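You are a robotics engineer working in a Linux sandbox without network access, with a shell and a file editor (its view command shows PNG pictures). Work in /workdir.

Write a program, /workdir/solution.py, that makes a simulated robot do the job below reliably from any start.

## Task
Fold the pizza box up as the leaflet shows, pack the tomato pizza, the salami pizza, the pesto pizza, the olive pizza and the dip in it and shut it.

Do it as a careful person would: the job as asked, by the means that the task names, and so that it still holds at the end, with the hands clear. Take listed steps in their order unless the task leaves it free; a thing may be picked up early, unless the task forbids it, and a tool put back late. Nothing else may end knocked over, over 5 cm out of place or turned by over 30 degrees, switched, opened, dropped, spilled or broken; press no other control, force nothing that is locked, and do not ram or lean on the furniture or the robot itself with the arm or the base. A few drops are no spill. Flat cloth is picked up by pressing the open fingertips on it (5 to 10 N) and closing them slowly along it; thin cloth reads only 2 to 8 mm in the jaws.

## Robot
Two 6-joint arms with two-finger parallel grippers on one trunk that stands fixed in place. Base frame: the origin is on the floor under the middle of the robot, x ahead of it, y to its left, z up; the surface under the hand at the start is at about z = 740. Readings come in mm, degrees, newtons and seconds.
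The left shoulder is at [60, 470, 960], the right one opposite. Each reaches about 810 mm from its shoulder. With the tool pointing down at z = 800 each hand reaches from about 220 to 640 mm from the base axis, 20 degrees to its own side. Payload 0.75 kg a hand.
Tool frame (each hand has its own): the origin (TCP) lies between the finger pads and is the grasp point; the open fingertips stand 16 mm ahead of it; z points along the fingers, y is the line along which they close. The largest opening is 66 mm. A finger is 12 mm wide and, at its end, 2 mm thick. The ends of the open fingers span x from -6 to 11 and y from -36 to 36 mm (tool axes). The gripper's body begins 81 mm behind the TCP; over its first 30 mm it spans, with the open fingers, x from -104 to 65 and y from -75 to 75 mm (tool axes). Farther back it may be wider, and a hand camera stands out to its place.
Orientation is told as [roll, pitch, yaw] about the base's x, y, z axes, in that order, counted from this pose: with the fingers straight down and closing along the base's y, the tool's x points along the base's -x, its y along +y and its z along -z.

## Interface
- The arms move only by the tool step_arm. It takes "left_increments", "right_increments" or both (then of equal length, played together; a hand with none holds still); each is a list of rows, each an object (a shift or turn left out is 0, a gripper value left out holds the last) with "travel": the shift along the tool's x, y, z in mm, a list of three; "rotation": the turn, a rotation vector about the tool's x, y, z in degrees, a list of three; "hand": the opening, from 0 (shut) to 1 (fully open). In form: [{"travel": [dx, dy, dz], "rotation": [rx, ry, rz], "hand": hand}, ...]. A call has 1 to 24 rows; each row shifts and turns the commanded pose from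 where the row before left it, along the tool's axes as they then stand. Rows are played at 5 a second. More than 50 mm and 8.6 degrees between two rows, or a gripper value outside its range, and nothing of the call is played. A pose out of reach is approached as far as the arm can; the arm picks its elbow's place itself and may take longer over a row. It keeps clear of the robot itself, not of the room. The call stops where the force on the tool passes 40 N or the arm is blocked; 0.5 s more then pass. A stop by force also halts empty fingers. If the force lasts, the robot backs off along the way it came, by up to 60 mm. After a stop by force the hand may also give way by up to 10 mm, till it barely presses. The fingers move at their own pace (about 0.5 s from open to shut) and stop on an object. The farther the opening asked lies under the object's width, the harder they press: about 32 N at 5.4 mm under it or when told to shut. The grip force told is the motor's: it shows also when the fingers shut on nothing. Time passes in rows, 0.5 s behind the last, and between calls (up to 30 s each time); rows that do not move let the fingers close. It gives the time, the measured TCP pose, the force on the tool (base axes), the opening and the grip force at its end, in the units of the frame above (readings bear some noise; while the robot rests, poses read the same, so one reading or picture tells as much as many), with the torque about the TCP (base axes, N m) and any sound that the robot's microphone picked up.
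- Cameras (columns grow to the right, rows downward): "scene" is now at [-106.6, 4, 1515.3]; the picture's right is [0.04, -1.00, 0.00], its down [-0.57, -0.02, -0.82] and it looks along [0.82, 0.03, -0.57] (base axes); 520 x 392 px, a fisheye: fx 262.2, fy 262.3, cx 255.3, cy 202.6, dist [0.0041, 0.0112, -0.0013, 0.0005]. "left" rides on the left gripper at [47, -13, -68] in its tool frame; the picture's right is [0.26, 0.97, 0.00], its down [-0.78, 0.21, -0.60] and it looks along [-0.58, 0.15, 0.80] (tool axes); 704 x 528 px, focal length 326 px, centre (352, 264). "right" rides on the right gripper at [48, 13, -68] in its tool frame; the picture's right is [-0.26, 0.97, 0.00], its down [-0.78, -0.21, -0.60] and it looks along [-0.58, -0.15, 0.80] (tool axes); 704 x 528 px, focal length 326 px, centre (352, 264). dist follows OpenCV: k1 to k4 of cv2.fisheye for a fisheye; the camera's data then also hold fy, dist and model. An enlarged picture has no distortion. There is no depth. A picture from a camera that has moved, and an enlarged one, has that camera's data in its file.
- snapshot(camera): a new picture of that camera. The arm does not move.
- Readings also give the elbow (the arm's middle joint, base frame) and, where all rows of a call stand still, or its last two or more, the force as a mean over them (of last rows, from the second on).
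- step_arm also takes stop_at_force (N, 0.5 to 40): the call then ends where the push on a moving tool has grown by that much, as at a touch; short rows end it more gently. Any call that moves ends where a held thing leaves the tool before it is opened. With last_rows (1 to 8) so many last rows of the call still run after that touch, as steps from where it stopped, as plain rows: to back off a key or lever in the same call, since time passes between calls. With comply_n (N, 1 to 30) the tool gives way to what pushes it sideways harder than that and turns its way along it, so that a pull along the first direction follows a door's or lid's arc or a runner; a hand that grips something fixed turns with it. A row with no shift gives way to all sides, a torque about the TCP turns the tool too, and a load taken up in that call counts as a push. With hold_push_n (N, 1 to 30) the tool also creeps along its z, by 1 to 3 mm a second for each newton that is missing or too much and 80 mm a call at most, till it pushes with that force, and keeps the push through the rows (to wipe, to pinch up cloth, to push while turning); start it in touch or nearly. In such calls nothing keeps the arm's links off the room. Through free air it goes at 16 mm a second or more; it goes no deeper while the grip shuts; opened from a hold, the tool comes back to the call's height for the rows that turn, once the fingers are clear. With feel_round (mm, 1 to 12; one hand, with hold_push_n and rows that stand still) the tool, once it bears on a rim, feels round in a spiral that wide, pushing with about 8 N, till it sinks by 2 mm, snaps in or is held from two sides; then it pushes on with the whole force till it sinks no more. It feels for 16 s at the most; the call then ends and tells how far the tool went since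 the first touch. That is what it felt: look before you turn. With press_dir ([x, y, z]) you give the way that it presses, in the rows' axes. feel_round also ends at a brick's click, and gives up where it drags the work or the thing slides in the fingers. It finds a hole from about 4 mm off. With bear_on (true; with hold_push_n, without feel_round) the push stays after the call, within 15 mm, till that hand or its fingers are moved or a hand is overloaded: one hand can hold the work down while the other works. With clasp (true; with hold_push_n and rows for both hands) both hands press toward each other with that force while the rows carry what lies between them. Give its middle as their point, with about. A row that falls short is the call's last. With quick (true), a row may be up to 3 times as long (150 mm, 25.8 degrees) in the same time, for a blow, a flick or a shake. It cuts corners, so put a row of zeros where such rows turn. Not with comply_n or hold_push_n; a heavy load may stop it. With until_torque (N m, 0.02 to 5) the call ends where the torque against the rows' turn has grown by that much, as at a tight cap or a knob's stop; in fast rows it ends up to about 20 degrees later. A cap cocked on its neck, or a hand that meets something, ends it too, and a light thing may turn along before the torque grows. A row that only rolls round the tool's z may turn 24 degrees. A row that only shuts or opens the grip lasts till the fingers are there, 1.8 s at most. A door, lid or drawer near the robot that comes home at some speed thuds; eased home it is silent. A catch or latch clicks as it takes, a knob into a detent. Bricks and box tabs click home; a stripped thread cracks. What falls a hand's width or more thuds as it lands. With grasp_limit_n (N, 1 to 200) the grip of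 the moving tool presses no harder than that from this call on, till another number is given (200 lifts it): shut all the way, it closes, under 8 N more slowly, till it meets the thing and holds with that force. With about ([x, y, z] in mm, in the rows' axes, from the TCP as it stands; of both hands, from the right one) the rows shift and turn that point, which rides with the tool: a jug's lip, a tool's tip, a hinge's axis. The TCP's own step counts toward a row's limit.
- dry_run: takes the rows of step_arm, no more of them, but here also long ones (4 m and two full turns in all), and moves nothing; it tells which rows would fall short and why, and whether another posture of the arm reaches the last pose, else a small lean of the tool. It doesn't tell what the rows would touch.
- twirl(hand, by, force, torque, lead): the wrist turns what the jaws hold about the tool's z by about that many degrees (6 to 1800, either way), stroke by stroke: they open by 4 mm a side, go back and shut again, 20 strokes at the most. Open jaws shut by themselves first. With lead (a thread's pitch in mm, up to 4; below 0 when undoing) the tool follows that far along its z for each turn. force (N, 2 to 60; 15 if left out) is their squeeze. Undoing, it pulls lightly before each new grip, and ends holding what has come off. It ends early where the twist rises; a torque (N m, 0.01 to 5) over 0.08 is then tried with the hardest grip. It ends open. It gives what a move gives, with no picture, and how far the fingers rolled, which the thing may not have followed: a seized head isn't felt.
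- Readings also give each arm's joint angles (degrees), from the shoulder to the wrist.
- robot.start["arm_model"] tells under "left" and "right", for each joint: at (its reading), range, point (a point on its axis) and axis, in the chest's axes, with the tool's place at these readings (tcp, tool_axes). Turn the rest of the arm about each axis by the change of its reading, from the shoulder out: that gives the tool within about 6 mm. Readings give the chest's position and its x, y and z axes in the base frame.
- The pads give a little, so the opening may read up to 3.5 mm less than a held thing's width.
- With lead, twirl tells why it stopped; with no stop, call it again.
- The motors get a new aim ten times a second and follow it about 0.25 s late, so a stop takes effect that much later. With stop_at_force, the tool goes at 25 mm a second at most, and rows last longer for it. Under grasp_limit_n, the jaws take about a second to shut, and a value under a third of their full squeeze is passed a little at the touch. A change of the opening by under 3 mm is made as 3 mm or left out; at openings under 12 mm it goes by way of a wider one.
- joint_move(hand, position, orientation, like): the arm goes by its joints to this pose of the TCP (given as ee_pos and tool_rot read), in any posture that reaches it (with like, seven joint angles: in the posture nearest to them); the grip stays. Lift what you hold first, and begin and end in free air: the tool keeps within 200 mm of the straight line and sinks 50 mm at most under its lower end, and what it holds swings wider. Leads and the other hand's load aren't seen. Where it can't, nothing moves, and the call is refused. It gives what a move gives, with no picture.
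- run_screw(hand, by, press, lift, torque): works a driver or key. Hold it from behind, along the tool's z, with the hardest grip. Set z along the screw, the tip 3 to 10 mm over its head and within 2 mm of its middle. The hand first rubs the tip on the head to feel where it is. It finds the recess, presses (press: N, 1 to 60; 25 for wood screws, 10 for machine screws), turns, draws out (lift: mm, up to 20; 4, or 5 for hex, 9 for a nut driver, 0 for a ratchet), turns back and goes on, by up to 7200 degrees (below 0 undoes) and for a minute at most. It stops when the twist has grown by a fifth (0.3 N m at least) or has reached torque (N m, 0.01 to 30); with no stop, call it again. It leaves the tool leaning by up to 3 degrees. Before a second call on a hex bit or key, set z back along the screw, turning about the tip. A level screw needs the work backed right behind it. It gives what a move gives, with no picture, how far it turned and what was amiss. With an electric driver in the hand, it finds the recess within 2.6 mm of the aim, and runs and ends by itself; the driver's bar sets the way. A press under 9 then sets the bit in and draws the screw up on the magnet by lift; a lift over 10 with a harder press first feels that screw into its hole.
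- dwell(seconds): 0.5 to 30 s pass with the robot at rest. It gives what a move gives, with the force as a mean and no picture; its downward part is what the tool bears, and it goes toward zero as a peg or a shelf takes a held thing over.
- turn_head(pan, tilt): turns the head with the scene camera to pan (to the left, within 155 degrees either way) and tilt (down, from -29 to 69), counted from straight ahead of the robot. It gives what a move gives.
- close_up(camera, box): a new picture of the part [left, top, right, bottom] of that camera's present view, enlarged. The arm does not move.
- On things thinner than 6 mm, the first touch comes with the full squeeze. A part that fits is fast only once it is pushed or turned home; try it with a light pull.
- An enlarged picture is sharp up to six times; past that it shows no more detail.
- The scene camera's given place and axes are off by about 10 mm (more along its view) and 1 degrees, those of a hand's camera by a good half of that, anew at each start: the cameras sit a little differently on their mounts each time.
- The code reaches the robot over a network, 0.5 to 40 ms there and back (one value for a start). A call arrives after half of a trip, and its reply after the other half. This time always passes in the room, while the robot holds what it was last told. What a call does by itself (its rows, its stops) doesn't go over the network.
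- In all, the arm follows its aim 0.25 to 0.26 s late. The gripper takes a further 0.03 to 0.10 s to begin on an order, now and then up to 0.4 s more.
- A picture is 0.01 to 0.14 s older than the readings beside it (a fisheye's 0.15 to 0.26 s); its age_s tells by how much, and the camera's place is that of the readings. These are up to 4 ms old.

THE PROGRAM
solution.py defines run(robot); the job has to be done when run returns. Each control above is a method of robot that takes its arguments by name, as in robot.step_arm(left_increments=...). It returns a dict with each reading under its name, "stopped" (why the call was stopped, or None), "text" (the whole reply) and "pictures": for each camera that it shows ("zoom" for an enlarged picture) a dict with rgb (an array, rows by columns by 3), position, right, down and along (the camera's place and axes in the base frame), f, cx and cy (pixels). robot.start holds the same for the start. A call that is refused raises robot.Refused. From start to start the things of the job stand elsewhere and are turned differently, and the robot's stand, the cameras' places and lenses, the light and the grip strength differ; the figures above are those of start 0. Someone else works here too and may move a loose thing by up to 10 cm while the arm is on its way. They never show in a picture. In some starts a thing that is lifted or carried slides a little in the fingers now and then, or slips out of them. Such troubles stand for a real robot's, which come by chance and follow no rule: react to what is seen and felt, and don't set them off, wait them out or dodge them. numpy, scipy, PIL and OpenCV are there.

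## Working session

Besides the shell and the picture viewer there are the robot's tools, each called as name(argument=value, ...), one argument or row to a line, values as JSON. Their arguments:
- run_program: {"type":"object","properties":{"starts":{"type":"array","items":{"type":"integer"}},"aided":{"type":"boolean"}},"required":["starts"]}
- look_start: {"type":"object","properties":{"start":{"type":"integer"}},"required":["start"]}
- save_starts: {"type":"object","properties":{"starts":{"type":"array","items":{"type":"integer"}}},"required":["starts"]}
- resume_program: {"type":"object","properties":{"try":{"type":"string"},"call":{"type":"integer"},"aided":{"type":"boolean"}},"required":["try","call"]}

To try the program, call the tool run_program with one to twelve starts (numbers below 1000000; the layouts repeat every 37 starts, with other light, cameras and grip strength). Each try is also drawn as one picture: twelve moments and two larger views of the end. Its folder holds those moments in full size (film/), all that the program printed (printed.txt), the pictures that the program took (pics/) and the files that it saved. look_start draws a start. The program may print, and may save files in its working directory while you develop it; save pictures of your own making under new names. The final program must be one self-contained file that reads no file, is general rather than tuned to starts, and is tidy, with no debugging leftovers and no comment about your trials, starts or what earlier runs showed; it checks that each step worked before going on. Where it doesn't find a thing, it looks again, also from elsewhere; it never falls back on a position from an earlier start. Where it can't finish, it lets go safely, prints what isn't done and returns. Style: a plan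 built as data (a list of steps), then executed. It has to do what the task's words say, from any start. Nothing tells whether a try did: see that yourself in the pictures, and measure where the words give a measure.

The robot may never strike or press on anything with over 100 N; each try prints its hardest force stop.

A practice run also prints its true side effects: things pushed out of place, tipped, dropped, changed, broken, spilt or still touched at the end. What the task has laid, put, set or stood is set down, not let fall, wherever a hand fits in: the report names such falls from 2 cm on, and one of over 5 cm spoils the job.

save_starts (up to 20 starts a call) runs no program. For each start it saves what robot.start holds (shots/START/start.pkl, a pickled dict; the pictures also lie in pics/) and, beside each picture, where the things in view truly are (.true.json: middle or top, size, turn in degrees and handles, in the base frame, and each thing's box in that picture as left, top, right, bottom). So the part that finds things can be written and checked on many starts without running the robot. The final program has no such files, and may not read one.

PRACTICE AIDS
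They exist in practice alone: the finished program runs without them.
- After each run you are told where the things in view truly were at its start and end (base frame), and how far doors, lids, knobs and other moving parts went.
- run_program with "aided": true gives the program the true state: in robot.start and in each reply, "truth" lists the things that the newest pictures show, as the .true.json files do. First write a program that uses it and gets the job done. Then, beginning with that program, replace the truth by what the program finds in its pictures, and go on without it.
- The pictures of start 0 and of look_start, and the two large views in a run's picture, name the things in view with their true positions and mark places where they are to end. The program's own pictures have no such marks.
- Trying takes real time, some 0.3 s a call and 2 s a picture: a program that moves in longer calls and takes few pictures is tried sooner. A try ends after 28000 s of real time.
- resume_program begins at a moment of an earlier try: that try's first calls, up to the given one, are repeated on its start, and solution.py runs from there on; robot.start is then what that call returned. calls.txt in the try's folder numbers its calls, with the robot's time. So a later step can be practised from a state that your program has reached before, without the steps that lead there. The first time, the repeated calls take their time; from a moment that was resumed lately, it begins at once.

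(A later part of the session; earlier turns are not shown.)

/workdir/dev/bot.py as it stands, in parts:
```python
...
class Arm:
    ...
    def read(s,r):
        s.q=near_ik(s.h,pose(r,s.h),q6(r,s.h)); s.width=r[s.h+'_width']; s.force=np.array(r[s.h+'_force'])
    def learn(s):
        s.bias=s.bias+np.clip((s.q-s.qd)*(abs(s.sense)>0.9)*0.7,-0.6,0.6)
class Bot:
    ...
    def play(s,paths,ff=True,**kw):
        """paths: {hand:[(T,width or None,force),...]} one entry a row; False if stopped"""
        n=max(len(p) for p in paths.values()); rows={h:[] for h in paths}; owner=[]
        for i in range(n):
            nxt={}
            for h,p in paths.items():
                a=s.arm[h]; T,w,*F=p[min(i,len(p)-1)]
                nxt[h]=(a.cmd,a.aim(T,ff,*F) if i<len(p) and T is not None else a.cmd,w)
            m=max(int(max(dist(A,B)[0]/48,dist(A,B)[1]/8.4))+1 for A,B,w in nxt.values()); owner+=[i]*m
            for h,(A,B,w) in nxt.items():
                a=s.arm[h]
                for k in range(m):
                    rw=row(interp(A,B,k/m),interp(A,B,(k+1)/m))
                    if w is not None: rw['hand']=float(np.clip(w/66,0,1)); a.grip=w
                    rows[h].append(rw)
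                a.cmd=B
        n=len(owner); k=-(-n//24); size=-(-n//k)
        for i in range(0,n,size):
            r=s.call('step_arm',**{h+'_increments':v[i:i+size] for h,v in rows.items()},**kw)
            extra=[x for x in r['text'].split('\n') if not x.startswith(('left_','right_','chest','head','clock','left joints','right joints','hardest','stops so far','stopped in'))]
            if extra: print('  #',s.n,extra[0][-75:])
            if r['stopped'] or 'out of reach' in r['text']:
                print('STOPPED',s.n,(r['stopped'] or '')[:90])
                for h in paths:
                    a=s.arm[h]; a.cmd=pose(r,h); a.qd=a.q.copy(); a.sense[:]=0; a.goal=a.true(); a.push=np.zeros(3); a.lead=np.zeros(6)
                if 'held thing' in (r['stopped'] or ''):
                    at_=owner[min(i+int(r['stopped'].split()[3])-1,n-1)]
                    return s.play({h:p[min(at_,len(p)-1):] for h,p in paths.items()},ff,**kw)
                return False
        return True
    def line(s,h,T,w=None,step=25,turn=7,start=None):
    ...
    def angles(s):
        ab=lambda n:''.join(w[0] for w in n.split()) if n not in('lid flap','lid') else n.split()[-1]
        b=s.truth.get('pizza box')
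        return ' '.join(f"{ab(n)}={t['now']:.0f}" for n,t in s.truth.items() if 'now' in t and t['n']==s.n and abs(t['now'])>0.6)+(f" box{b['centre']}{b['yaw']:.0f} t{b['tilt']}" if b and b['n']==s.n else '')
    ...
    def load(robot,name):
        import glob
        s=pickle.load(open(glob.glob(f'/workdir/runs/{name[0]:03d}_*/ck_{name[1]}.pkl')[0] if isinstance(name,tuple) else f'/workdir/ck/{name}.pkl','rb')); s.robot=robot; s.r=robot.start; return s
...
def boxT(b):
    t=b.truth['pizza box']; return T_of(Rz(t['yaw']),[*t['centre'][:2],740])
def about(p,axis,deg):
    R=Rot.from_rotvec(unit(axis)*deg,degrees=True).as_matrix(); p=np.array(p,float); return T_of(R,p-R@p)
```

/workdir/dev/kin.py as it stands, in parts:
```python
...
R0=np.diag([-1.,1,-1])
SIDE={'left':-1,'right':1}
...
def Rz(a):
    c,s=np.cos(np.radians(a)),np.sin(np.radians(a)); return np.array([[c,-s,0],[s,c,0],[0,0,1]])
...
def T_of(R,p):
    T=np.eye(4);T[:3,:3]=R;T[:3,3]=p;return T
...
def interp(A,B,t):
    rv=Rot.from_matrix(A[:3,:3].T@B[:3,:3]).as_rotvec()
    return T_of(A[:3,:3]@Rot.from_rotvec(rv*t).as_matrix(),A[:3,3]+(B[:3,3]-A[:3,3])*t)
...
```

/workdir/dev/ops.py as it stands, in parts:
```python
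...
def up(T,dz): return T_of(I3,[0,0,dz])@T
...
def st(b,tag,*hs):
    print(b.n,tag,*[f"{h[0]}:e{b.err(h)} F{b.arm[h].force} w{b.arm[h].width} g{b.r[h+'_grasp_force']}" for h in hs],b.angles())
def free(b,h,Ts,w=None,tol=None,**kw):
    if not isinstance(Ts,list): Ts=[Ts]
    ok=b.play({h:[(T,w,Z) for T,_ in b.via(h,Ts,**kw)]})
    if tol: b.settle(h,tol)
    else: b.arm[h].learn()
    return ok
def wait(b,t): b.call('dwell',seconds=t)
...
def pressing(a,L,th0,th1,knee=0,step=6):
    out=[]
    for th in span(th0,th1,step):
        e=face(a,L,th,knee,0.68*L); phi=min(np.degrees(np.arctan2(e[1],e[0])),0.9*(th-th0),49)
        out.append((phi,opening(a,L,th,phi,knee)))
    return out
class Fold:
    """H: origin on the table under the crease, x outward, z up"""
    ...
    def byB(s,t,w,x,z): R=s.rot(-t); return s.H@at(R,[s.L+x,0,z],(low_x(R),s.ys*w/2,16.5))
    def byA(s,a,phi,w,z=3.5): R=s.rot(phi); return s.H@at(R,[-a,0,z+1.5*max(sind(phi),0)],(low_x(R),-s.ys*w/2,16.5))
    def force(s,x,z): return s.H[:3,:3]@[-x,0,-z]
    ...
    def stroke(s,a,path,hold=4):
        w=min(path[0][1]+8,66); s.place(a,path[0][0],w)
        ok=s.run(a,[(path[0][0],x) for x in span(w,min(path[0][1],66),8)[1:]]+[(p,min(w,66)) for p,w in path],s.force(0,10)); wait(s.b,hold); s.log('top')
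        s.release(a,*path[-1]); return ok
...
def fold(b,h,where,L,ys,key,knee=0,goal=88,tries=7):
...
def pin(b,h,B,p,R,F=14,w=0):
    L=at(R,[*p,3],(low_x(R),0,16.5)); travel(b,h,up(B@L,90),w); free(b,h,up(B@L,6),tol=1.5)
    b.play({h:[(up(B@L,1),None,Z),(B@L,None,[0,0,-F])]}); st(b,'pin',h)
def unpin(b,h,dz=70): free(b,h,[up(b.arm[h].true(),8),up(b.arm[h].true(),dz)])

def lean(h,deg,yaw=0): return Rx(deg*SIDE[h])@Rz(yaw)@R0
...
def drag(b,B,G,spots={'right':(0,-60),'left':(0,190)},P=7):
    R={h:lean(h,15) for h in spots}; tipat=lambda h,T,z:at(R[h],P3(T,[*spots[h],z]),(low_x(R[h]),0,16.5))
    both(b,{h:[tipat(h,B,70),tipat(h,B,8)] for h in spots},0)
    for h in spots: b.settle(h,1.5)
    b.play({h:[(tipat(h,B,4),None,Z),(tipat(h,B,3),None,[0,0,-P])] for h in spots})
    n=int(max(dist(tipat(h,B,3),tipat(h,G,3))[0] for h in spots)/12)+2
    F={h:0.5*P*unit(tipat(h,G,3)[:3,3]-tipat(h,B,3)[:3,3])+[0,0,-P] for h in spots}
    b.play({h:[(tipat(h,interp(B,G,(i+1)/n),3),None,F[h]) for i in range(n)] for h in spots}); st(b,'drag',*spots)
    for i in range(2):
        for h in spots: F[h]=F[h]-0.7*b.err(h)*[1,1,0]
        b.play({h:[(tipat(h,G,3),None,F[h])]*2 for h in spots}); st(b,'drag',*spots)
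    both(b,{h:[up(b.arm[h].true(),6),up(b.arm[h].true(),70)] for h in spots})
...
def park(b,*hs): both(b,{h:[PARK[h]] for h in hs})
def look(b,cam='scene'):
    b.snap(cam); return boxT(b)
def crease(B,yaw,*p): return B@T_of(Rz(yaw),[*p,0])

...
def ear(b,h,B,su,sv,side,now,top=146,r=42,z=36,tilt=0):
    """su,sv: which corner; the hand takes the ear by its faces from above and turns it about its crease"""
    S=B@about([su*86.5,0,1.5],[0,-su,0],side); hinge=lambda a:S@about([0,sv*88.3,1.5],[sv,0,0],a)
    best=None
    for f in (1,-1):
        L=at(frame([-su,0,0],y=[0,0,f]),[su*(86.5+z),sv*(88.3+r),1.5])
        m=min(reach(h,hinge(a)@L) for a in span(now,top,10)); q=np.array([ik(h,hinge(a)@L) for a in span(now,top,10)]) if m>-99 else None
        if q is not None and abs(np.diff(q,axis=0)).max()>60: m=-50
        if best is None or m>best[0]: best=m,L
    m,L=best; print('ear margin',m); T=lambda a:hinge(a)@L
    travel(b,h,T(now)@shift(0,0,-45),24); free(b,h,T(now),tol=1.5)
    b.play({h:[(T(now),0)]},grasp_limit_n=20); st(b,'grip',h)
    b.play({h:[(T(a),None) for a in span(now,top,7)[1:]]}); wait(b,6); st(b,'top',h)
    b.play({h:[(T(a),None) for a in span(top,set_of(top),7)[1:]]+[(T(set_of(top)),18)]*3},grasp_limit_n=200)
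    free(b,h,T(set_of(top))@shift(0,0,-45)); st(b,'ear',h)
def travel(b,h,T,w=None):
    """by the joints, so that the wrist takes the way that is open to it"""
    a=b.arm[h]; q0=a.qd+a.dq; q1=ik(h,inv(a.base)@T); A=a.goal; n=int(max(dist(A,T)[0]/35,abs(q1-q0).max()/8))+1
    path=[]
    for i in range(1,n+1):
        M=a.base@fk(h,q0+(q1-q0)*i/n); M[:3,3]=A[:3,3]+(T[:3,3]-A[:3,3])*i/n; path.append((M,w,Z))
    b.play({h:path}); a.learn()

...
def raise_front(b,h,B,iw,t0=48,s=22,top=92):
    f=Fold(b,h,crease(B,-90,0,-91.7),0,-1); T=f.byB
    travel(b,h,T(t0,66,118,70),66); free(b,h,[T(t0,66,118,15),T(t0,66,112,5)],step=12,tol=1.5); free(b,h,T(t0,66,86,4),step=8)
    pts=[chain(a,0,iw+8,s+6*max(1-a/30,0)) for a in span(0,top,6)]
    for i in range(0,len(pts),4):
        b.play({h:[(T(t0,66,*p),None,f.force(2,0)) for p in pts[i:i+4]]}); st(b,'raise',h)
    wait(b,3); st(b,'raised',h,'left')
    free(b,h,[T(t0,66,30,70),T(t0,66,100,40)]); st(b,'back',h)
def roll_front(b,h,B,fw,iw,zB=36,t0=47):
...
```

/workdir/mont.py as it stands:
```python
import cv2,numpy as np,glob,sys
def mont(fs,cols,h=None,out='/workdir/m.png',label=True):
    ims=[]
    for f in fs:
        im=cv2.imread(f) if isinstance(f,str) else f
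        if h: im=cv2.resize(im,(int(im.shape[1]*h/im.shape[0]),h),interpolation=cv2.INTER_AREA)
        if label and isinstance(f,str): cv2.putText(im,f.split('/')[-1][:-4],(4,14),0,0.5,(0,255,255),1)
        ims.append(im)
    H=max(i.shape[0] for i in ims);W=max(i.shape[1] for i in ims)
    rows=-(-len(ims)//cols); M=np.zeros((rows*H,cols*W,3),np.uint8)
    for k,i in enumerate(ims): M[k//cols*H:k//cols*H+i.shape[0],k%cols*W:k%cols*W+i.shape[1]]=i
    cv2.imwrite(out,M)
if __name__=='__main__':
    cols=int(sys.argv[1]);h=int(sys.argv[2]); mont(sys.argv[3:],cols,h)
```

```bash
cd /workdir; python3 - <<'E'
s=open('dev/ops.py').read()
s=s.replace("""    S=B@about([su*86.5,0,1.5],[0,-su,0],side); hinge=lambda a:S@about([0,sv*88.3,1.5],[sv,0,0],a)
""","""    hinge=lambda a:B@about([su*86.5,0,1.5],[0,-su,0],np.interp(a,[now,now+30],[side,min(side,89)]))@about([0,sv*88.3,1.5],[sv,0,0],a)
""")
s=s.replace("print('  #',s.n,extra)","print('  #',s.n,extra)")
open('dev/ops.py','w').write(s)
s=open('dev/bot.py').read()
s=s.replace("print('  #',s.n,extra[0][-75:])","print('  #',s.n,[x[-75:] for x in extra])")
s=s.replace("print('STOPPED',s.n,(r['stopped'] or '')[:90])","if 'held thing' not in (r['stopped'] or ''): print('STOPPED',s.n,(r['stopped'] or '')[:90])")
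open('dev/bot.py','w').write(s)
E
ls runs/049_start0/ck_*; grep -n "" runs/036_start0/solution.py | tail -8
cat > solution.py <<'E'
import sys
sys.path.insert(0,'/workdir/dev')
from ops import *
def run(robot):
    b=Bot.load(robot,(49,184)); h='right'; ang=lambda k:b.truth[k]['now']
    travel(b,h,T_of(R0,[330,-150,880]))
    drag(b,look(b),T_of(Rz(0),[315,-35,740])); park(b,'left')
    f=Fold(b,h,crease(look(b),0,86.5,-40),50,-1); a=42
    travel(b,h,f.byA(a,0,60,110)); f.stroke(a,pressing(a,50,84,162),6)
    B=look(b); print(b.angles())
    pin(b,'left',B,(0,60),lean('left',25))
    ear(b,'right',B,1,-1,ang('right side'),ang('right front ear'),top=152)
    ear(b,'right',look(b),-1,-1,95,-40,top=152)
    unpin(b,'left'); park(b,'left'); B=look(b); print(b.angles())
    pin(b,'right',B,(0,-30),lean('right',20))
    ear(b,'left',B,1,1,ang('right side'),ang('right back ear'),top=152)
    ear(b,'left',look(b),-1,1,92,-40,top=152)
    unpin(b,'right'); park(b,'left','right'); look(b); print(b.angles())
E
```

```text
runs/049_start0/ck_184.pkl
4:def run(robot):
5:    b=Bot.load(robot,'drag')
6:    free(b,'right',T_of(Rz(90)@R0,[440,-80,860]))
7:    fold(b,'right',(0,86.5,-30),50,-1,'right side')
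8:    b.save('far')
9:    fold(b,'right',(180,-86.5,-20),50,1,'left side')
10:    b.save('near')
11:    b.zoom(P3(look(b),[0,0,30]),130)
```

resume_program(
  try="runs/049_start0",
  call=184,
  aided=true,
)

```text
start 0: the program crashed; ended at 406 s after 57 calls; force stops 2, the hardest at 42 N; side effects: supper box is still touched; picture: runs/050_start0/film.png
truly, at the start (base frame, mm): pizza box middle [361.0, -110.0, 741.0], turned -4.0 degrees; tomato pizza middle [613.0, 162.0, 759.0], turned -91.0 degrees; pizza box inside top [361.0, -108.0, 743.0], turned -4.0 degrees; salami pizza middle [606.0, 64.0, 759.0], turned -96.0 degrees; pesto pizza middle [599.0, -34.0, 759.0], turned -92.0 degrees; olive pizza middle [592.0, -131.0, 759.0], turned -97.0 degrees; dip middle [586.0, -222.0, 763.0], turned -94.0 degrees; pizza box lid middle [378.0, 118.0, 741.0], turned to 0.0 degrees (shut 90.0, open 0.0); pizza box left lid wing middle [277.0, 129.0, 741.0], turned to 0.0 degrees (shut 90.0, open 0.0); pizza box front wall middle [352.0, -226.0, 741.0], turned to -0.0 degrees (shut 90.0, open 0.0); pizza box left side middle [250.0, -101.0, 741.0], turned to 0.0 degrees (shut 90.0, open 0.0); pizza box back wall middle [370.0, 7.0, 741.0], turned to -0.0 degrees (shut 90.0, open 0.0); pizza box left front ear middle [241.0, -218.0, 741.0], turned to -0.0 degrees (shut 90.0, open 0.0); pizza box wall top middle [350.0, -254.0, 741.0], turned to -0.0 degrees (shut 90.0, open 0.0); pizza box left back ear middle [259.0, 15.0, 741.0], turned to 0.0 degrees (shut 90.0, open 0.0); pizza box lid flap middle [387.0, 225.0, 741.0], turned to 0.0 degrees (shut 90.0, open 0.0)
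truly, at the end (base frame, mm): pizza box middle [373.0, -124.0, 741.0], turned 4.0 degrees; tomato pizza middle [613.0, 162.0, 759.0], turned -91.0 degrees; pizza box inside top [373.0, -122.0, 743.0], turned 4.0 degrees; salami pizza middle [606.0, 64.0, 759.0], turned -96.0 degrees; pesto pizza middle [599.0, -34.0, 759.0], turned -92.0 degrees; olive pizza middle [592.0, -131.0, 759.0], turned -97.0 degrees; pizza box left front ear middle [324.0, -217.0, 766.0], turned to 88.7 degrees (shut 90.0, open 0.0); pizza box front wall middle [382.0, -240.0, 742.0], turned to 0.6 degrees (shut 90.0, open 0.0); pizza box right side middle [461.0, -117.0, 767.0], turned to 87.2 degrees (shut 90.0, open 0.0); pizza box left side middle [288.0, -130.0, 767.0], turned to 91.9 degrees (shut 90.0, open 0.0); pizza box wall top middle [384.0, -269.0, 742.0], turned to -0.0 degrees (shut 90.0, open 0.0); pizza box right front ear middle [475.0, -233.0, 766.0], turned to -10.4 degrees (shut 90.0, open 0.0); pizza box inner wall middle [387.0, -296.0, 742.0], turned to -0.0 degrees (shut 90.0, open 0.0); pizza box back wall middle [364.0, -7.0, 742.0], turned to 0.1 degrees (shut 90.0, open 0.0); pizza box right back ear middle [457.0, -1.0, 766.0], turned to -10.7 degrees (shut 90.0, open 0.0); pizza box left back ear middle [262.0, -22.0, 767.0], turned to -39.7 degrees (shut 90.0, open 0.0)
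truly, parts that move: pizza box lid turns from 90 (shut) to 0 (open) degrees: 0 at the start, 0 to 0.1 on the way, 0 at the end; pizza box left lid wing turns from 90 (shut) to 0 (open) degrees: 0 at the start, 0 to 0.1 on the way, 0.1 at the end; pizza box front wall turns from 90 (shut) to 0 (open) degrees: -0 at the start, -0 to 0.6 on the way, 0.6 at the end; pizza box left side turns from 90 (shut) to 0 (open) degrees: 0 at the start, 0 to 161.2 on the way, 91.9 at the end; pizza box back wall turns from 90 (shut) to 0 (open) degrees: -0 at the start, -0.4 to 0.4 on the way, 0.1 at the end; pizza box left front ear turns from 90 (shut) to 0 (open) degrees: -0 at the start, -74.1 to 151.1 on the way, 88.7 at the end; pizza box wall top turns from 90 (shut) to 0 (open) degrees: -0 at the start, -0 to -0 on the way, -0 at the end; pizza box left back ear turns from 90 (shut) to 0 (open) degrees: 0 at the start, -74.5 to 0 on the way, -39.7 at the end
:e[-3.5 -1.7  1.7] F[-0.3  2.1 -0.8] w0.0 g23.0 ls=95 lfe=-40 rs=87 box[320.0, -38.0, 742.0]1 t0
201 top A [-36.6  -2.7  10.1] F [ 2.2 -0.8  9. ] w 15.2 g 3.4 ls=95 lfe=-40 lbe=-40 rs=145 rbe=-22 box[320.0, -38.0, 741.0]0 t0
ls=95 lfe=-40 rfe=-10 rs=87 rbe=-10 box[318.0, -39.0, 742.0]0 t0
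STOPPED 206 stopped in row 4 (left hand): the force on the tool passed its limit at 42 N (the readings
STOPPED 207 stopped in row 3 (left hand): the force on the tool passed its limit at 40 N (the readings
207 pin l:e[0. 0. 0.] F[-2.2  0.4  2.6] w0.0 g0.0 ls=95 lbe=-40 rfe=-10 rs=86 rbe=-10 box[318.0, -40.0, 742.0]0 t0
ear margin 27.063781658914152
214 grip r:e[ -1.8  -8.4 -14.4] F[ 2.3  2.1 -2. ] w0.0 g0.1 ls=95 lbe=-40 rfe=-10 rs=87 box[380.0, -125.0, 742.0]5 t0
216 top r:e[ -4.7 -10.1 -21.1] F[-2.6 -2.7  0.3] w0.0 g0.0 ls=95 lbe=-40 rfe=-10 rs=87 rbe=-11 box[380.0, -125.0, 742.0]5 t0
218 ear r:e[ -2.7  -5.  -17.7] F[ 0.   0.3 -1.9] w17.9 g0.1 ls=95 lfe=-40 lbe=-40 rs=87 rbe=-11 box[380.0, -125.0, 742.0]5 t0
ear margin 11.407387762600933
226 grip r:e[ 1.  -3.3 -0.9] F[0.7 1.8 4.5] w2.1 g19.5 ls=94 lfe=-40 lbe=-40 rbe=-11 box[381.0, -125.0, 742.0]6 t0
229 top r:e[-5.6  3.3 -1.7] F[2.6 1.2 1.5] w2.1 g19.1 ls=92 lfe=151 lbe=-40 rbe=-11 box[368.0, -120.0, 741.0]8 t0
231 ear r:e[-4.3  8.8 -5.6] F[-0.6 -0.3 -2.1] w18.1 g0.0 ls=92 lfe=89 lbe=-40 rbe=-11 box[373.0, -124.0, 742.0]4 t0
ls=92 lfe=89 lbe=-40 rs=87 box[373.0, -124.0, 742.0]4 t0
241 pin r:e[ 3.2 -2.2  0.7] F[ 4.3  7.4 24.9] w0.0 g24.0 ls=92 lfe=89 lbe=-40 rs=87 rbe=-11 box[373.0, -124.0, 741.0]4 t0
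ear margin -99
Traceback (most recent call last):
  File "solution.py", line 16, in run
    ear(b,'left',B,1,1,ang('right side'),ang('right back ear'),top=152)
    ~~~^^^^^^^^^^^^^^^^^^^^^^^^^^^^^^^^^^^^^^^^^^^^^^^^^^^^^^^^^^^^^^^^
  File "/workdir/dev/ops.py", line 140, in ear
    travel(b,h,T(now)@shift(0,0,-45),24); free(b,h,T(now),tol=1.5)
    ~~~~~~^^^^^^^^^^^^^^^^^^^^^^^^^^^^^^
  File "/workdir/dev/ops.py", line 147, in travel
    a=b.arm[h]; q0=a.qd+a.dq; q1=ik(h,inv(a.base)@T); A=a.goal; n=int(max(dist(A,T)[0]/35,abs(q1-q0).max()/8))+1
                                                                                              ~~^~~
TypeError: unsupported operand type(s) for -: 'NoneType' and 'float'
```

```bash
cd /workdir; head -8 runs/050_start0/printed.txt | cut -c1-220; python3 - <<'E'
import sys,pickle,glob; sys.path.insert(0,'dev')
from ops import *
for f in ['runs/049_start0/ck_184.pkl']+sorted(glob.glob('runs/050_start0/ck_*')):
    b=pickle.load(open(f,'rb')); print(f[-8:],*[np.round(b.arm[h].bias*10) for h in ('left','right')],[b.arm[h].goal[:3,3] for h in ('left','right')])
E
python3 mont.py 4 330 runs/050_start0/film/0[3-9]*.png runs/050_start0/film/10*.png
```

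```text
189 drag r:e[ 1.7 -3.   0.8] F[ 6.  -1.8  7.9] w0.0 g23.0 l:e[-0.7  1.8  0.7] F[ 6.2 -0.2  7.8] w0.0 g23.0 ls=95 lfe=-40 rs=87 box[323.0, -36.0, 741.0]1 t0
190 drag r:e[-3.4 -1.2  0.9] F[ 1.  -2.7  2.6] w0.0 g23.1 l:e[-2.   1.7  0.6] F[2.6 3.4 6.1] w0.0 g22.6 ls=95 lfe=-40 rs=87 box[321.0, -36.0, 741.0]1 t0
191 drag r:e[-3.9  2.5  2.2] F[-2.6 -2.   0. ] w0.0 g22.9 l:e[-3.5 -1.7  1.7] F[-0.3  2.1 -0.8] w0.0 g23.0 ls=95 lfe=-40 rs=87 box[320.0, -38.0, 742.0]1 t0
201 top A [-36.6  -2.7  10.1] F [ 2.2 -0.8  9. ] w 15.2 g 3.4 ls=95 lfe=-40 lbe=-40 rs=145 rbe=-22 box[320.0, -38.0, 741.0]0 t0
ls=95 lfe=-40 rfe=-10 rs=87 rbe=-10 box[318.0, -39.0, 742.0]0 t0
STOPPED 206 stopped in row 4 (left hand): the force on the tool passed its limit at 42 N (the readings
STOPPED 207 stopped in row 3 (left hand): the force on the tool passed its limit at 40 N (the readings
207 pin l:e[0. 0. 0.] F[-2.2  0.4  2.6] w0.0 g0.0 ls=95 lbe=-40 rfe=-10 rs=86 rbe=-10 box[318.0, -40.0, 742.0]0 t0
_184.pkl [-1.  9. -5.  4.  5. -0.] [ 0. -4.  3. -3. -4.  2.] [array([300., 330., 950.]), array([ 341.7, -118.9,  836.7])]
_186.pkl [-1.  9. -5.  4.  5. -0.] [ 1. -3.  4. -2. -4.  0.] [array([300., 330., 950.]), array([ 330., -150.,  880.])]
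_194.pkl [-1. 10. -5.  7.  5.  1.] [ 0. -2.  1. -2. -1.  2.] [array([300., 330., 950.]), array([313.6, -96.8, 831.1])]
_204.pkl [-1. 10. -5.  7.  5.  1.] [ 1. -2.  2. -8. -0.  7.] [array([300., 330., 950.]), array([365.8, -76.1, 836.4])]
_219.pkl [-7.  4. -7.  6.  8.  1.] [-26.  34.  10. -41.  31.  14.] [array([337.8,  15. , 807.5]), array([ 372.4, -126.6,  841.7])]
_234.pkl [-7. -1. -1.  8.  2. -5.] [-30.  38.   3. -65.  44.  34.] [array([300., 330., 950.]), array([ 344.1, -216. ,  839.8])]
```

View /workdir/m.png

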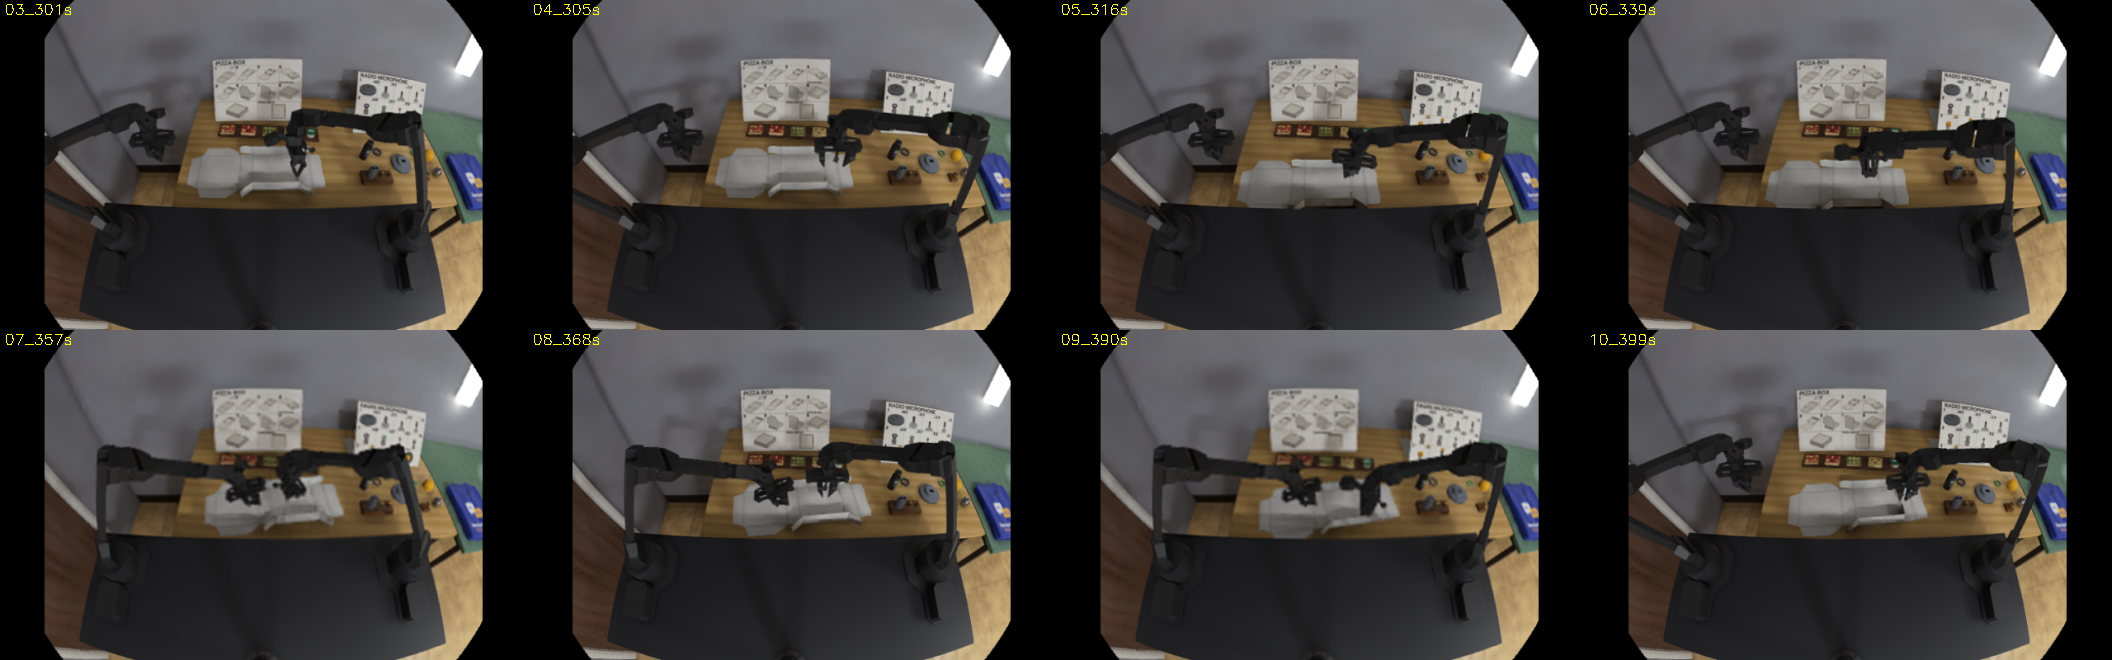

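```bash
cd /workdir; python3 - <<'E'
s=open('dev/bot.py').read()
s=s.replace("s.bias=s.bias+np.clip((s.q-s.qd)*(abs(s.sense)>0.9)*0.7,-0.6,0.6)","s.bias=np.clip(s.bias+np.clip((s.q-s.qd)*(abs(s.sense)>0.9)*0.7,-0.6,0.6),-1.1,1.1)")
open('dev/bot.py','w').write(s)
s=open('dev/ops.py').read()
s+='''def ready(b,h,B):
    a=b.arm[h]; free(b,h,up(a.goal,max(860-a.goal[2,3],1)))
    travel(b,h,T_of(R0,[320,B[1,3]-SIDE[h]*190,890]))
'''
open('dev/ops.py','w').write(s)
E
cat > solution.py <<'E'
import sys
sys.path.insert(0,'/workdir/dev')
from ops import *
def run(robot):
    b=Bot.load(robot,(50,194)); h='right'; ang=lambda k:b.truth[k]['now']
    f=Fold(b,h,crease(boxT(b),0,86.5,-40),50,-1); a=35
    travel(b,h,f.byA(a,0,60,110)); f.stroke(a,pressing(a,50,84,164),6); ready(b,h,boxT(b))
    B=look(b); print(b.angles())
    pin(b,'left',B,(0,60),lean('left',25))
    ear(b,'right',B,1,-1,ang('right side'),ang('right front ear'),top=152)
    ear(b,'right',look(b),-1,-1,95,-40,top=152)
    unpin(b,'left'); ready(b,'left',B); ready(b,h,B); B=look(b); print(b.angles())
    pin(b,'right',B,(0,-30),lean('right',20))
    ear(b,'left',B,1,1,ang('right side'),ang('right back ear'),top=152)
    ear(b,'left',look(b),-1,1,92,-40,top=152)
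    unpin(b,'right'); ready(b,'left',B); ready(b,h,B); look(b); print(b.angles())
    fold(b,'right',(-90,0,-141.8),54.6,-1,'inner wall',knee=6.6,goal=14)
    ready(b,h,B); B=look(b)
    pin(b,'left',B,(0,50),lean('left',22))
    raise_front(b,h,B,17); B=look(b)
    f=roll_front(b,h,B,48,22)
    b.play({h:[(f.byB(0,9.6,1.5,22),0,f.force(0,5))]*3},grasp_limit_n=20); st(b,'down',h)
    look(b)
    b.play({h:[(f.byB(0,9.6,1.5,24),30,Z)]*3},grasp_limit_n=200); st(b,'open',h)
E
```

```text
(no output)
```

resume_program(
  try="runs/050_start0",
  call=194,
  aided=true,
)

```text
start 0: the program ran to its end; ended at 612 s after 203 calls; force stops 1, the hardest at 45 N; side effects: supper box is still touched; picture: runs/051_start0/film.png
truly, at the start (base frame, mm): pizza box middle [361.0, -110.0, 741.0], turned -4.0 degrees; tomato pizza middle [613.0, 162.0, 759.0], turned -91.0 degrees; pizza box inside top [361.0, -108.0, 743.0], turned -4.0 degrees; salami pizza middle [606.0, 64.0, 759.0], turned -96.0 degrees; pesto pizza middle [599.0, -34.0, 759.0], turned -92.0 degrees; olive pizza middle [592.0, -131.0, 759.0], turned -97.0 degrees; dip middle [586.0, -222.0, 763.0], turned -94.0 degrees; pizza box lid middle [378.0, 118.0, 741.0], turned to 0.0 degrees (shut 90.0, open 0.0); pizza box left lid wing middle [277.0, 129.0, 741.0], turned to 0.0 degrees (shut 90.0, open 0.0); pizza box front wall middle [352.0, -226.0, 741.0], turned to -0.0 degrees (shut 90.0, open 0.0); pizza box left side middle [250.0, -101.0, 741.0], turned to 0.0 degrees (shut 90.0, open 0.0); pizza box back wall middle [370.0, 7.0, 741.0], turned to -0.0 degrees (shut 90.0, open 0.0); pizza box left front ear middle [241.0, -218.0, 741.0], turned to -0.0 degrees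 (shut 90.0, open 0.0); pizza box wall top middle [350.0, -254.0, 741.0], turned to -0.0 degrees (shut 90.0, open 0.0); pizza box left back ear middle [259.0, 15.0, 741.0], turned to 0.0 degrees (shut 90.0, open 0.0); pizza box lid flap middle [387.0, 225.0, 741.0], turned to 0.0 degrees (shut 90.0, open 0.0)
truly, at the end (base frame, mm): pizza box middle [318.0, -32.0, 741.0], turned 4.0 degrees; tomato pizza middle [613.0, 162.0, 759.0], turned -91.0 degrees; pizza box inside top [318.0, -30.0, 743.0], turned 4.0 degrees; salami pizza middle [606.0, 64.0, 759.0], turned -96.0 degrees; pesto pizza middle [599.0, -34.0, 759.0], turned -92.0 degrees; olive pizza middle [592.0, -131.0, 759.0], turned -97.0 degrees; dip middle [586.0, -222.0, 763.0], turned -94.0 degrees; pizza box right front ear middle [383.0, -116.0, 769.0], turned to 88.9 degrees (shut 90.0, open 0.0); pizza box back wall middle [311.0, 85.0, 741.0], turned to 0.0 degrees (shut 90.0, open 0.0); pizza box front wall middle [326.0, -148.0, 742.0], turned to 0.0 degrees (shut 90.0, open 0.0); pizza box right back ear middle [378.0, 79.0, 768.0], turned to 50.5 degrees (shut 90.0, open 0.0); pizza box wall top middle [328.0, -176.0, 742.0], turned to -0.0 degrees (shut 90.0, open 0.0); pizza box right side middle [407.0, -26.0, 767.0], turned to 85.5 degrees (shut 90.0, open 0.0); pizza box left side middle [230.0, -37.0, 767.0], turned to 85.2 degrees (shut 90.0, open 0.0); pizza box inner wall middle [330.0, -204.0, 742.0], turned to 0.0 degrees (shut 90.0, open 0.0); pizza box left front ear middle [230.0, -154.0, 766.0], turned to -14.1 degrees (shut 90.0, open 0.0)
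truly, parts that move: pizza box lid turns from 90 (shut) to 0 (open) degrees: 0 at the start, 0 to 0 on the way, -0 at the end; pizza box left lid wing turns from 90 (shut) to 0 (open) degrees: 0 at the start, 0 to 0.1 on the way, 0.1 at the end; pizza box front wall turns from 90 (shut) to 0 (open) degrees: -0 at the start, -0 to -0 on the way, 0 at the end; pizza box left side turns from 90 (shut) to 0 (open) degrees: 0 at the start, 0 to 95.1 on the way, 85.2 at the end; pizza box back wall turns from 90 (shut) to 0 (open) degrees: -0 at the start, -0 to -0 on the way, 0 at the end; pizza box left front ear turns from 90 (shut) to 0 (open) degrees: -0 at the start, -39.6 to -0 on the way, -14.1 at the end; pizza box wall top turns from 90 (shut) to 0 (open) degrees: -0 at the start, -0 to 0.3 on the way, -0 at the end; pizza box left back ear turns from 90 (shut) to 0 (open) degrees: 0 at the start, -40.1 to 0 on the way, -40.1 at the end
 t0
377 raised r:e[ 9.9  4.  14.9] F[-1.8 -1.9  1.5] w66.0 g0.0 l:e[-0.9  0.4  0.7] F[ 0.2 -1.4 24.6] w0.0 g6.2 ls=85 lfe=-14 rfe=89 rs=86 rbe=50 box[318.0, -32.0, 741.0]4 t0
378 back r:e[4.2 5.9 8.7] F[0.5 1.1 0.7] w66.0 g0.1 ls=85 lfe=-14 rfe=89 rs=86 rbe=50 box[318.0, -32.0, 741.0]4 t0
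381 roll[70  5 22 36 72  0] r:e[ 5.5  6.4 11.5] F[-2.2 -1.7  1.1] w65.8 g0.1 ls=85 lfe=-14 rfe=89 rs=86 rbe=50 box[318.0, -32.0, 741.0]4 t0
382 roll[90  5 22 36 25  0] r:e[ 7.6  6.  13.9] F[-2.1 -1.2  1.2] w58.8 g0.0 ls=85 lfe=-14 rfe=89 rs=86 rbe=50 box[318.0, -32.0, 741.0]4 t0
383 roll[90 18 32 36 12  0] r:e[ 7.8  5.7 14.2] F[-2.  -1.9  0.6] w58.8 g0.0 ls=85 lfe=-14 rfe=89 rs=86 rbe=50 box[318.0, -32.0, 741.0]4 t0
384 roll[91 38 48 36  8  0] r:e[ 9.8  7.5 16.4] F[-1.8 -2.   0. ] w55.8 g0.0 ls=85 lfe=-14 rfe=89 rs=86 rbe=50 box[318.0, -32.0, 741.0]4 t0
385 roll[85 15 22 36 16  0] r:e[ 6.6  5.5 13.6] F[ 2.4  2.8 -2.1] w46.3 g0.1 ls=85 lfe=-14 rfe=89 rs=86 rbe=50 box[318.0, -32.0, 741.0]4 t0
386 roll[85 15 22 10 18  0] r:e[ 6.5  6.9 13.9] F[0.5 0.  1.8] w27.4 g0.0 ls=85 lfe=-14 rfe=89 rs=86 rbe=50 box[318.0, -32.0, 741.0]4 t0
387 roll[90 38 38 10 14  6] r:e[4.2 4.2 6.5] F[-0.4 -0.4 -2.2] w35.5 g0.1 ls=85 lfe=-14 rfe=89 rs=86 rbe=50 box[318.0, -32.0, 741.0]4 t0
388 roll[90 65 38 10 14 12] r:e[ 2.2 -3.3 -2.4] F[-1.  -0.6 -1.6] w35.5 g0.0 ls=85 lfe=-14 rfe=89 rs=86 rbe=50 box[318.0, -32.0, 741.0]4 t0
389 roll[90 92 38 10 14 14] r:e[  2.7 -10.6  -5. ] F[-2.  -2.7  1.4] w32.5 g0.0 ls=85 lfe=-14 rfe=89 rs=86 rbe=50 box[318.0, -32.0, 741.0]4 t0
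390 roll[90 95 38 10 14 18] r:e[  1.8 -16.   -9.9] F[-1.8 -2.   1.4] w29.5 g0.2 ls=85 lfe=-14 rfe=89 rs=86 rbe=50 box[318.0, -32.0, 741.0]4 t0
391 roll[90 92 50 18  8  8] r:e[10.8 -4.2  4.9] F[-2.3 -2.4  0.1] w26.5 g0.1 ls=85 lfe=-14 rfe=89 rs=86 rbe=50 box[318.0, -32.0, 741.0]4 t0
392 roll[90 92 58 24  3  6] r:e[12.5  0.3  9. ] F[-2.1 -3.3  1.6] w22.5 g0.2 ls=85 lfe=-14 rfe=89 rs=86 rbe=50 box[318.0, -32.0, 741.0]4 t0
393 roll[90 88 76 29  2  5] r:e[12.2 -0.8  9. ] F[-0.9 -0.1  0.3] w18.5 g0.1 ls=85 lfe=-14 rfe=89 rs=86 rbe=50 box[318.0, -32.0, 741.0]4 t0
394 roll[90.  90.  92.  32.   1.5  5. ] r:e[14.4  1.1 10.2] F[ 0.7  1.6 -0.5] w9.4 g0.1 ls=85 lfe=-14 rfe=89 rs=86 rbe=50 box[318.0, -32.0, 741.0]4 t0
395 down r:e[9.8 5.  9.8] F[ 3.3  4.2 -1.5] w0.0 g24.9 ls=85 lfe=-14 rfe=89 rs=86 rbe=50 box[318.0, -32.0, 741.0]4 t0
397 open r:e[13.4  9.6 16.1] F[ 0.5 -0.1 -3.2] w30.0 g0.2 ls=85 lfe=-14 rfe=89 rs=86 rbe=50 box[318.0, -32.0, 741.0]4 t0
```

```bash
cd /workdir; head -24 runs/051_start0/printed.txt | sed 's/F\[[^]]*\]//' | cut -c1-170
```

```text
201 top A [-31.6  -3.4   6.4] F [ 4.6  2.7 15. ] w 13.4 g 7.9 ls=95 lfe=-40 lbe=-40 rs=148 rbe=-28 box[319.0, -39.0, 741.0]0 t0
ls=95 lfe=-40 rfe=-12 rs=88 box[317.0, -39.0, 742.0]0 t0
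210 pin l:e[ 0.5 -1.4  1.1]  w0.0 g22.1 ls=95 lbe=-40 rs=88 rbe=-12 box[317.0, -39.0, 741.0]0 t0
ear margin 28.38076493640081
214 grip r:e[-0.3 -0.5 -0.4]  w8.2 g0.1 ls=95 lbe=-40 rfe=-12 rs=88 rbe=-12 box[317.0, -39.0, 741.0]0 t0
216 top r:e[-0.7  2.7 -0.3]  w2.0 g19.0 ls=95 lbe=-40 rfe=152 rs=88 rbe=-12 box[316.0, -38.0, 741.0]0 t0
218 ear r:e[-0.2 -1.5 -0.4]  w17.8 g0.1 ls=95 lbe=-40 rfe=89 rs=88 rbe=-12 box[316.0, -38.0, 741.0]0 t0
ear margin -2.064232586285925
  # 221 ["w 2: the arm would meet the robot's body; short by 14.0 mm and 0.0 degrees)"]
STOPPED 221 
  # 222 ["w 1: the arm would meet the robot's body; short by 20.0 mm and 1.0 degrees)"]
STOPPED 222 
222 grip r:e[0. 0. 0.]  w0.0 g0.0 ls=95 lfe=-40 lbe=-40 rs=88 rbe=-12 box[316.0, -38.0, 741.0]0 t0
STOPPED 223 stopped in row 7 (right hand): the force on the tool passed its limit at 45 N (the reading
224 top r:e[-2.5  0.7 -0.1]  w0.0 g0.1 ls=86 lfe=-7 lbe=-40 rs=88 rbe=-12 box[316.0, -38.0, 741.0]0 t0
227 ear r:e[-5.4 -0.7 -2.2]  w17.9 g0.1 ls=86 lfe=-14 lbe=-40 rs=88 rbe=-12 box[316.0, -38.0, 741.0]0 t0
lfe=-14 rfe=89 rbe=-12 box[316.0, -38.0, 742.0]0 t0
238 pin r:e[-0.7 -0.9  0.4]  w0.0 g25.2 ls=86 lfe=-14 rfe=89 rs=88 box[316.0, -38.0, 741.0]0 t0
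ear margin 15.657818327298031
245 grip l:e[ 4.  -7.6 10.4]  w1.6 g32.5 ls=86 lfe=-14 rfe=89 rs=82 rbe=-13 box[316.0, -38.0, 741.0]0 t0
248 top l:e[ -5.2   4.1 -13.2]  w0.0 g24.8 ls=86 lfe=-14 rfe=89 rs=86 rbe=51 box[317.0, -38.0, 741.0]0 t0
250 ear l:e[ -5.2   4.3 -13.1]  w17.9 g0.0 ls=86 lfe=-14 rfe=89 rs=86 rbe=51 box[317.0, -38.0, 741.0]0 t0
ear margin 1.4822510180810582
  # 253 ["w 1: the arm would meet the robot's body; short by 12.0 mm and 1.0 degrees)"]
```

```bash
cd /workdir; ls runs/051_start0/ck_* | head -3; python3 - <<'E'
s=open('dev/bot.py').read()
s=s.replace("                return False\n","                if s.__dict__.get('strict',True): raise RuntimeError('stopped')\n                return False\n")
open('dev/bot.py','w').write(s)
s=open('dev/ops.py').read()
s=s.replace("""st(b,'drag',*spots)
    for i in range(2):""","""
    for i in range(1):""").replace("*2 for h in spots}); st(b,'drag',*spots)","*2 for h in spots})")
s=s.replace("; print('ear margin',m)","").replace("; st(b,'grip',h)","").replace("wait(b,6); st(b,'top',h)","wait(b,6)").replace("; st(b,'pin',h)","").replace("; st(b,'raise',h)","").replace("; st(b,'raised',h,'left')","")
open('dev/ops.py','w').write(s)
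E
cat > solution.py <<'E'
import sys
sys.path.insert(0,'/workdir/dev')
from ops import *
def run(robot):
    b=Bot.load(robot,(51,206)); h='right'; ang=lambda k:b.truth[k]['now']
    f=Fold(b,h,crease(boxT(b),0,86.5,-40),50,-1); a=36
    travel(b,h,f.byA(a,0,60,110)); f.stroke(a,pressing(a,50,84,172),6); ready(b,h,boxT(b))
    drag(b,look(b),T_of(Rz(0),[346,0,740])); ready(b,h,boxT(b))
    B=look(b); print(b.angles())
    pin(b,'left',B,(0,60),lean('left',25))
    ear(b,'right',B,1,-1,ang('right side'),ang('right front ear'),top=152)
    ear(b,'right',look(b),-1,-1,95,-40,top=152)
    unpin(b,'left'); ready(b,'left',B); ready(b,h,B); B=look(b); print(b.angles())
    pin(b,'right',B,(0,-30),lean('right',20))
    ear(b,'left',B,1,1,ang('right side'),ang('right back ear'),top=152)
    ear(b,'left',look(b),-1,1,92,-40,top=152)
    unpin(b,'right'); ready(b,'left',B); ready(b,h,B); look(b); print(b.angles())
    drag(b,look(b),T_of(Rz(0),[330,-45,740]),{'right':(0,-120),'left':(0,190)}); ready(b,'left',B); ready(b,h,B)
    fold(b,'right',(-90,0,-141.8),54.6,-1,'inner wall',knee=6.6,goal=14)
    ready(b,h,B); B=look(b)
    pin(b,'left',B,(0,50),lean('left',22))
    raise_front(b,h,B,17); B=look(b)
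    f=roll_front(b,h,B,48,22)
    b.play({h:[(f.byB(0,9.6,1.5,22),0,f.force(0,5))]*3},grasp_limit_n=20); st(b,'down',h)
    look(b)
    b.play({h:[(f.byB(0,9.6,1.5,24),30,Z)]*3},grasp_limit_n=200); st(b,'open',h)
E
```

```text
runs/051_start0/ck_206.pkl
runs/051_start0/ck_219.pkl
runs/051_start0/ck_234.pkl
```

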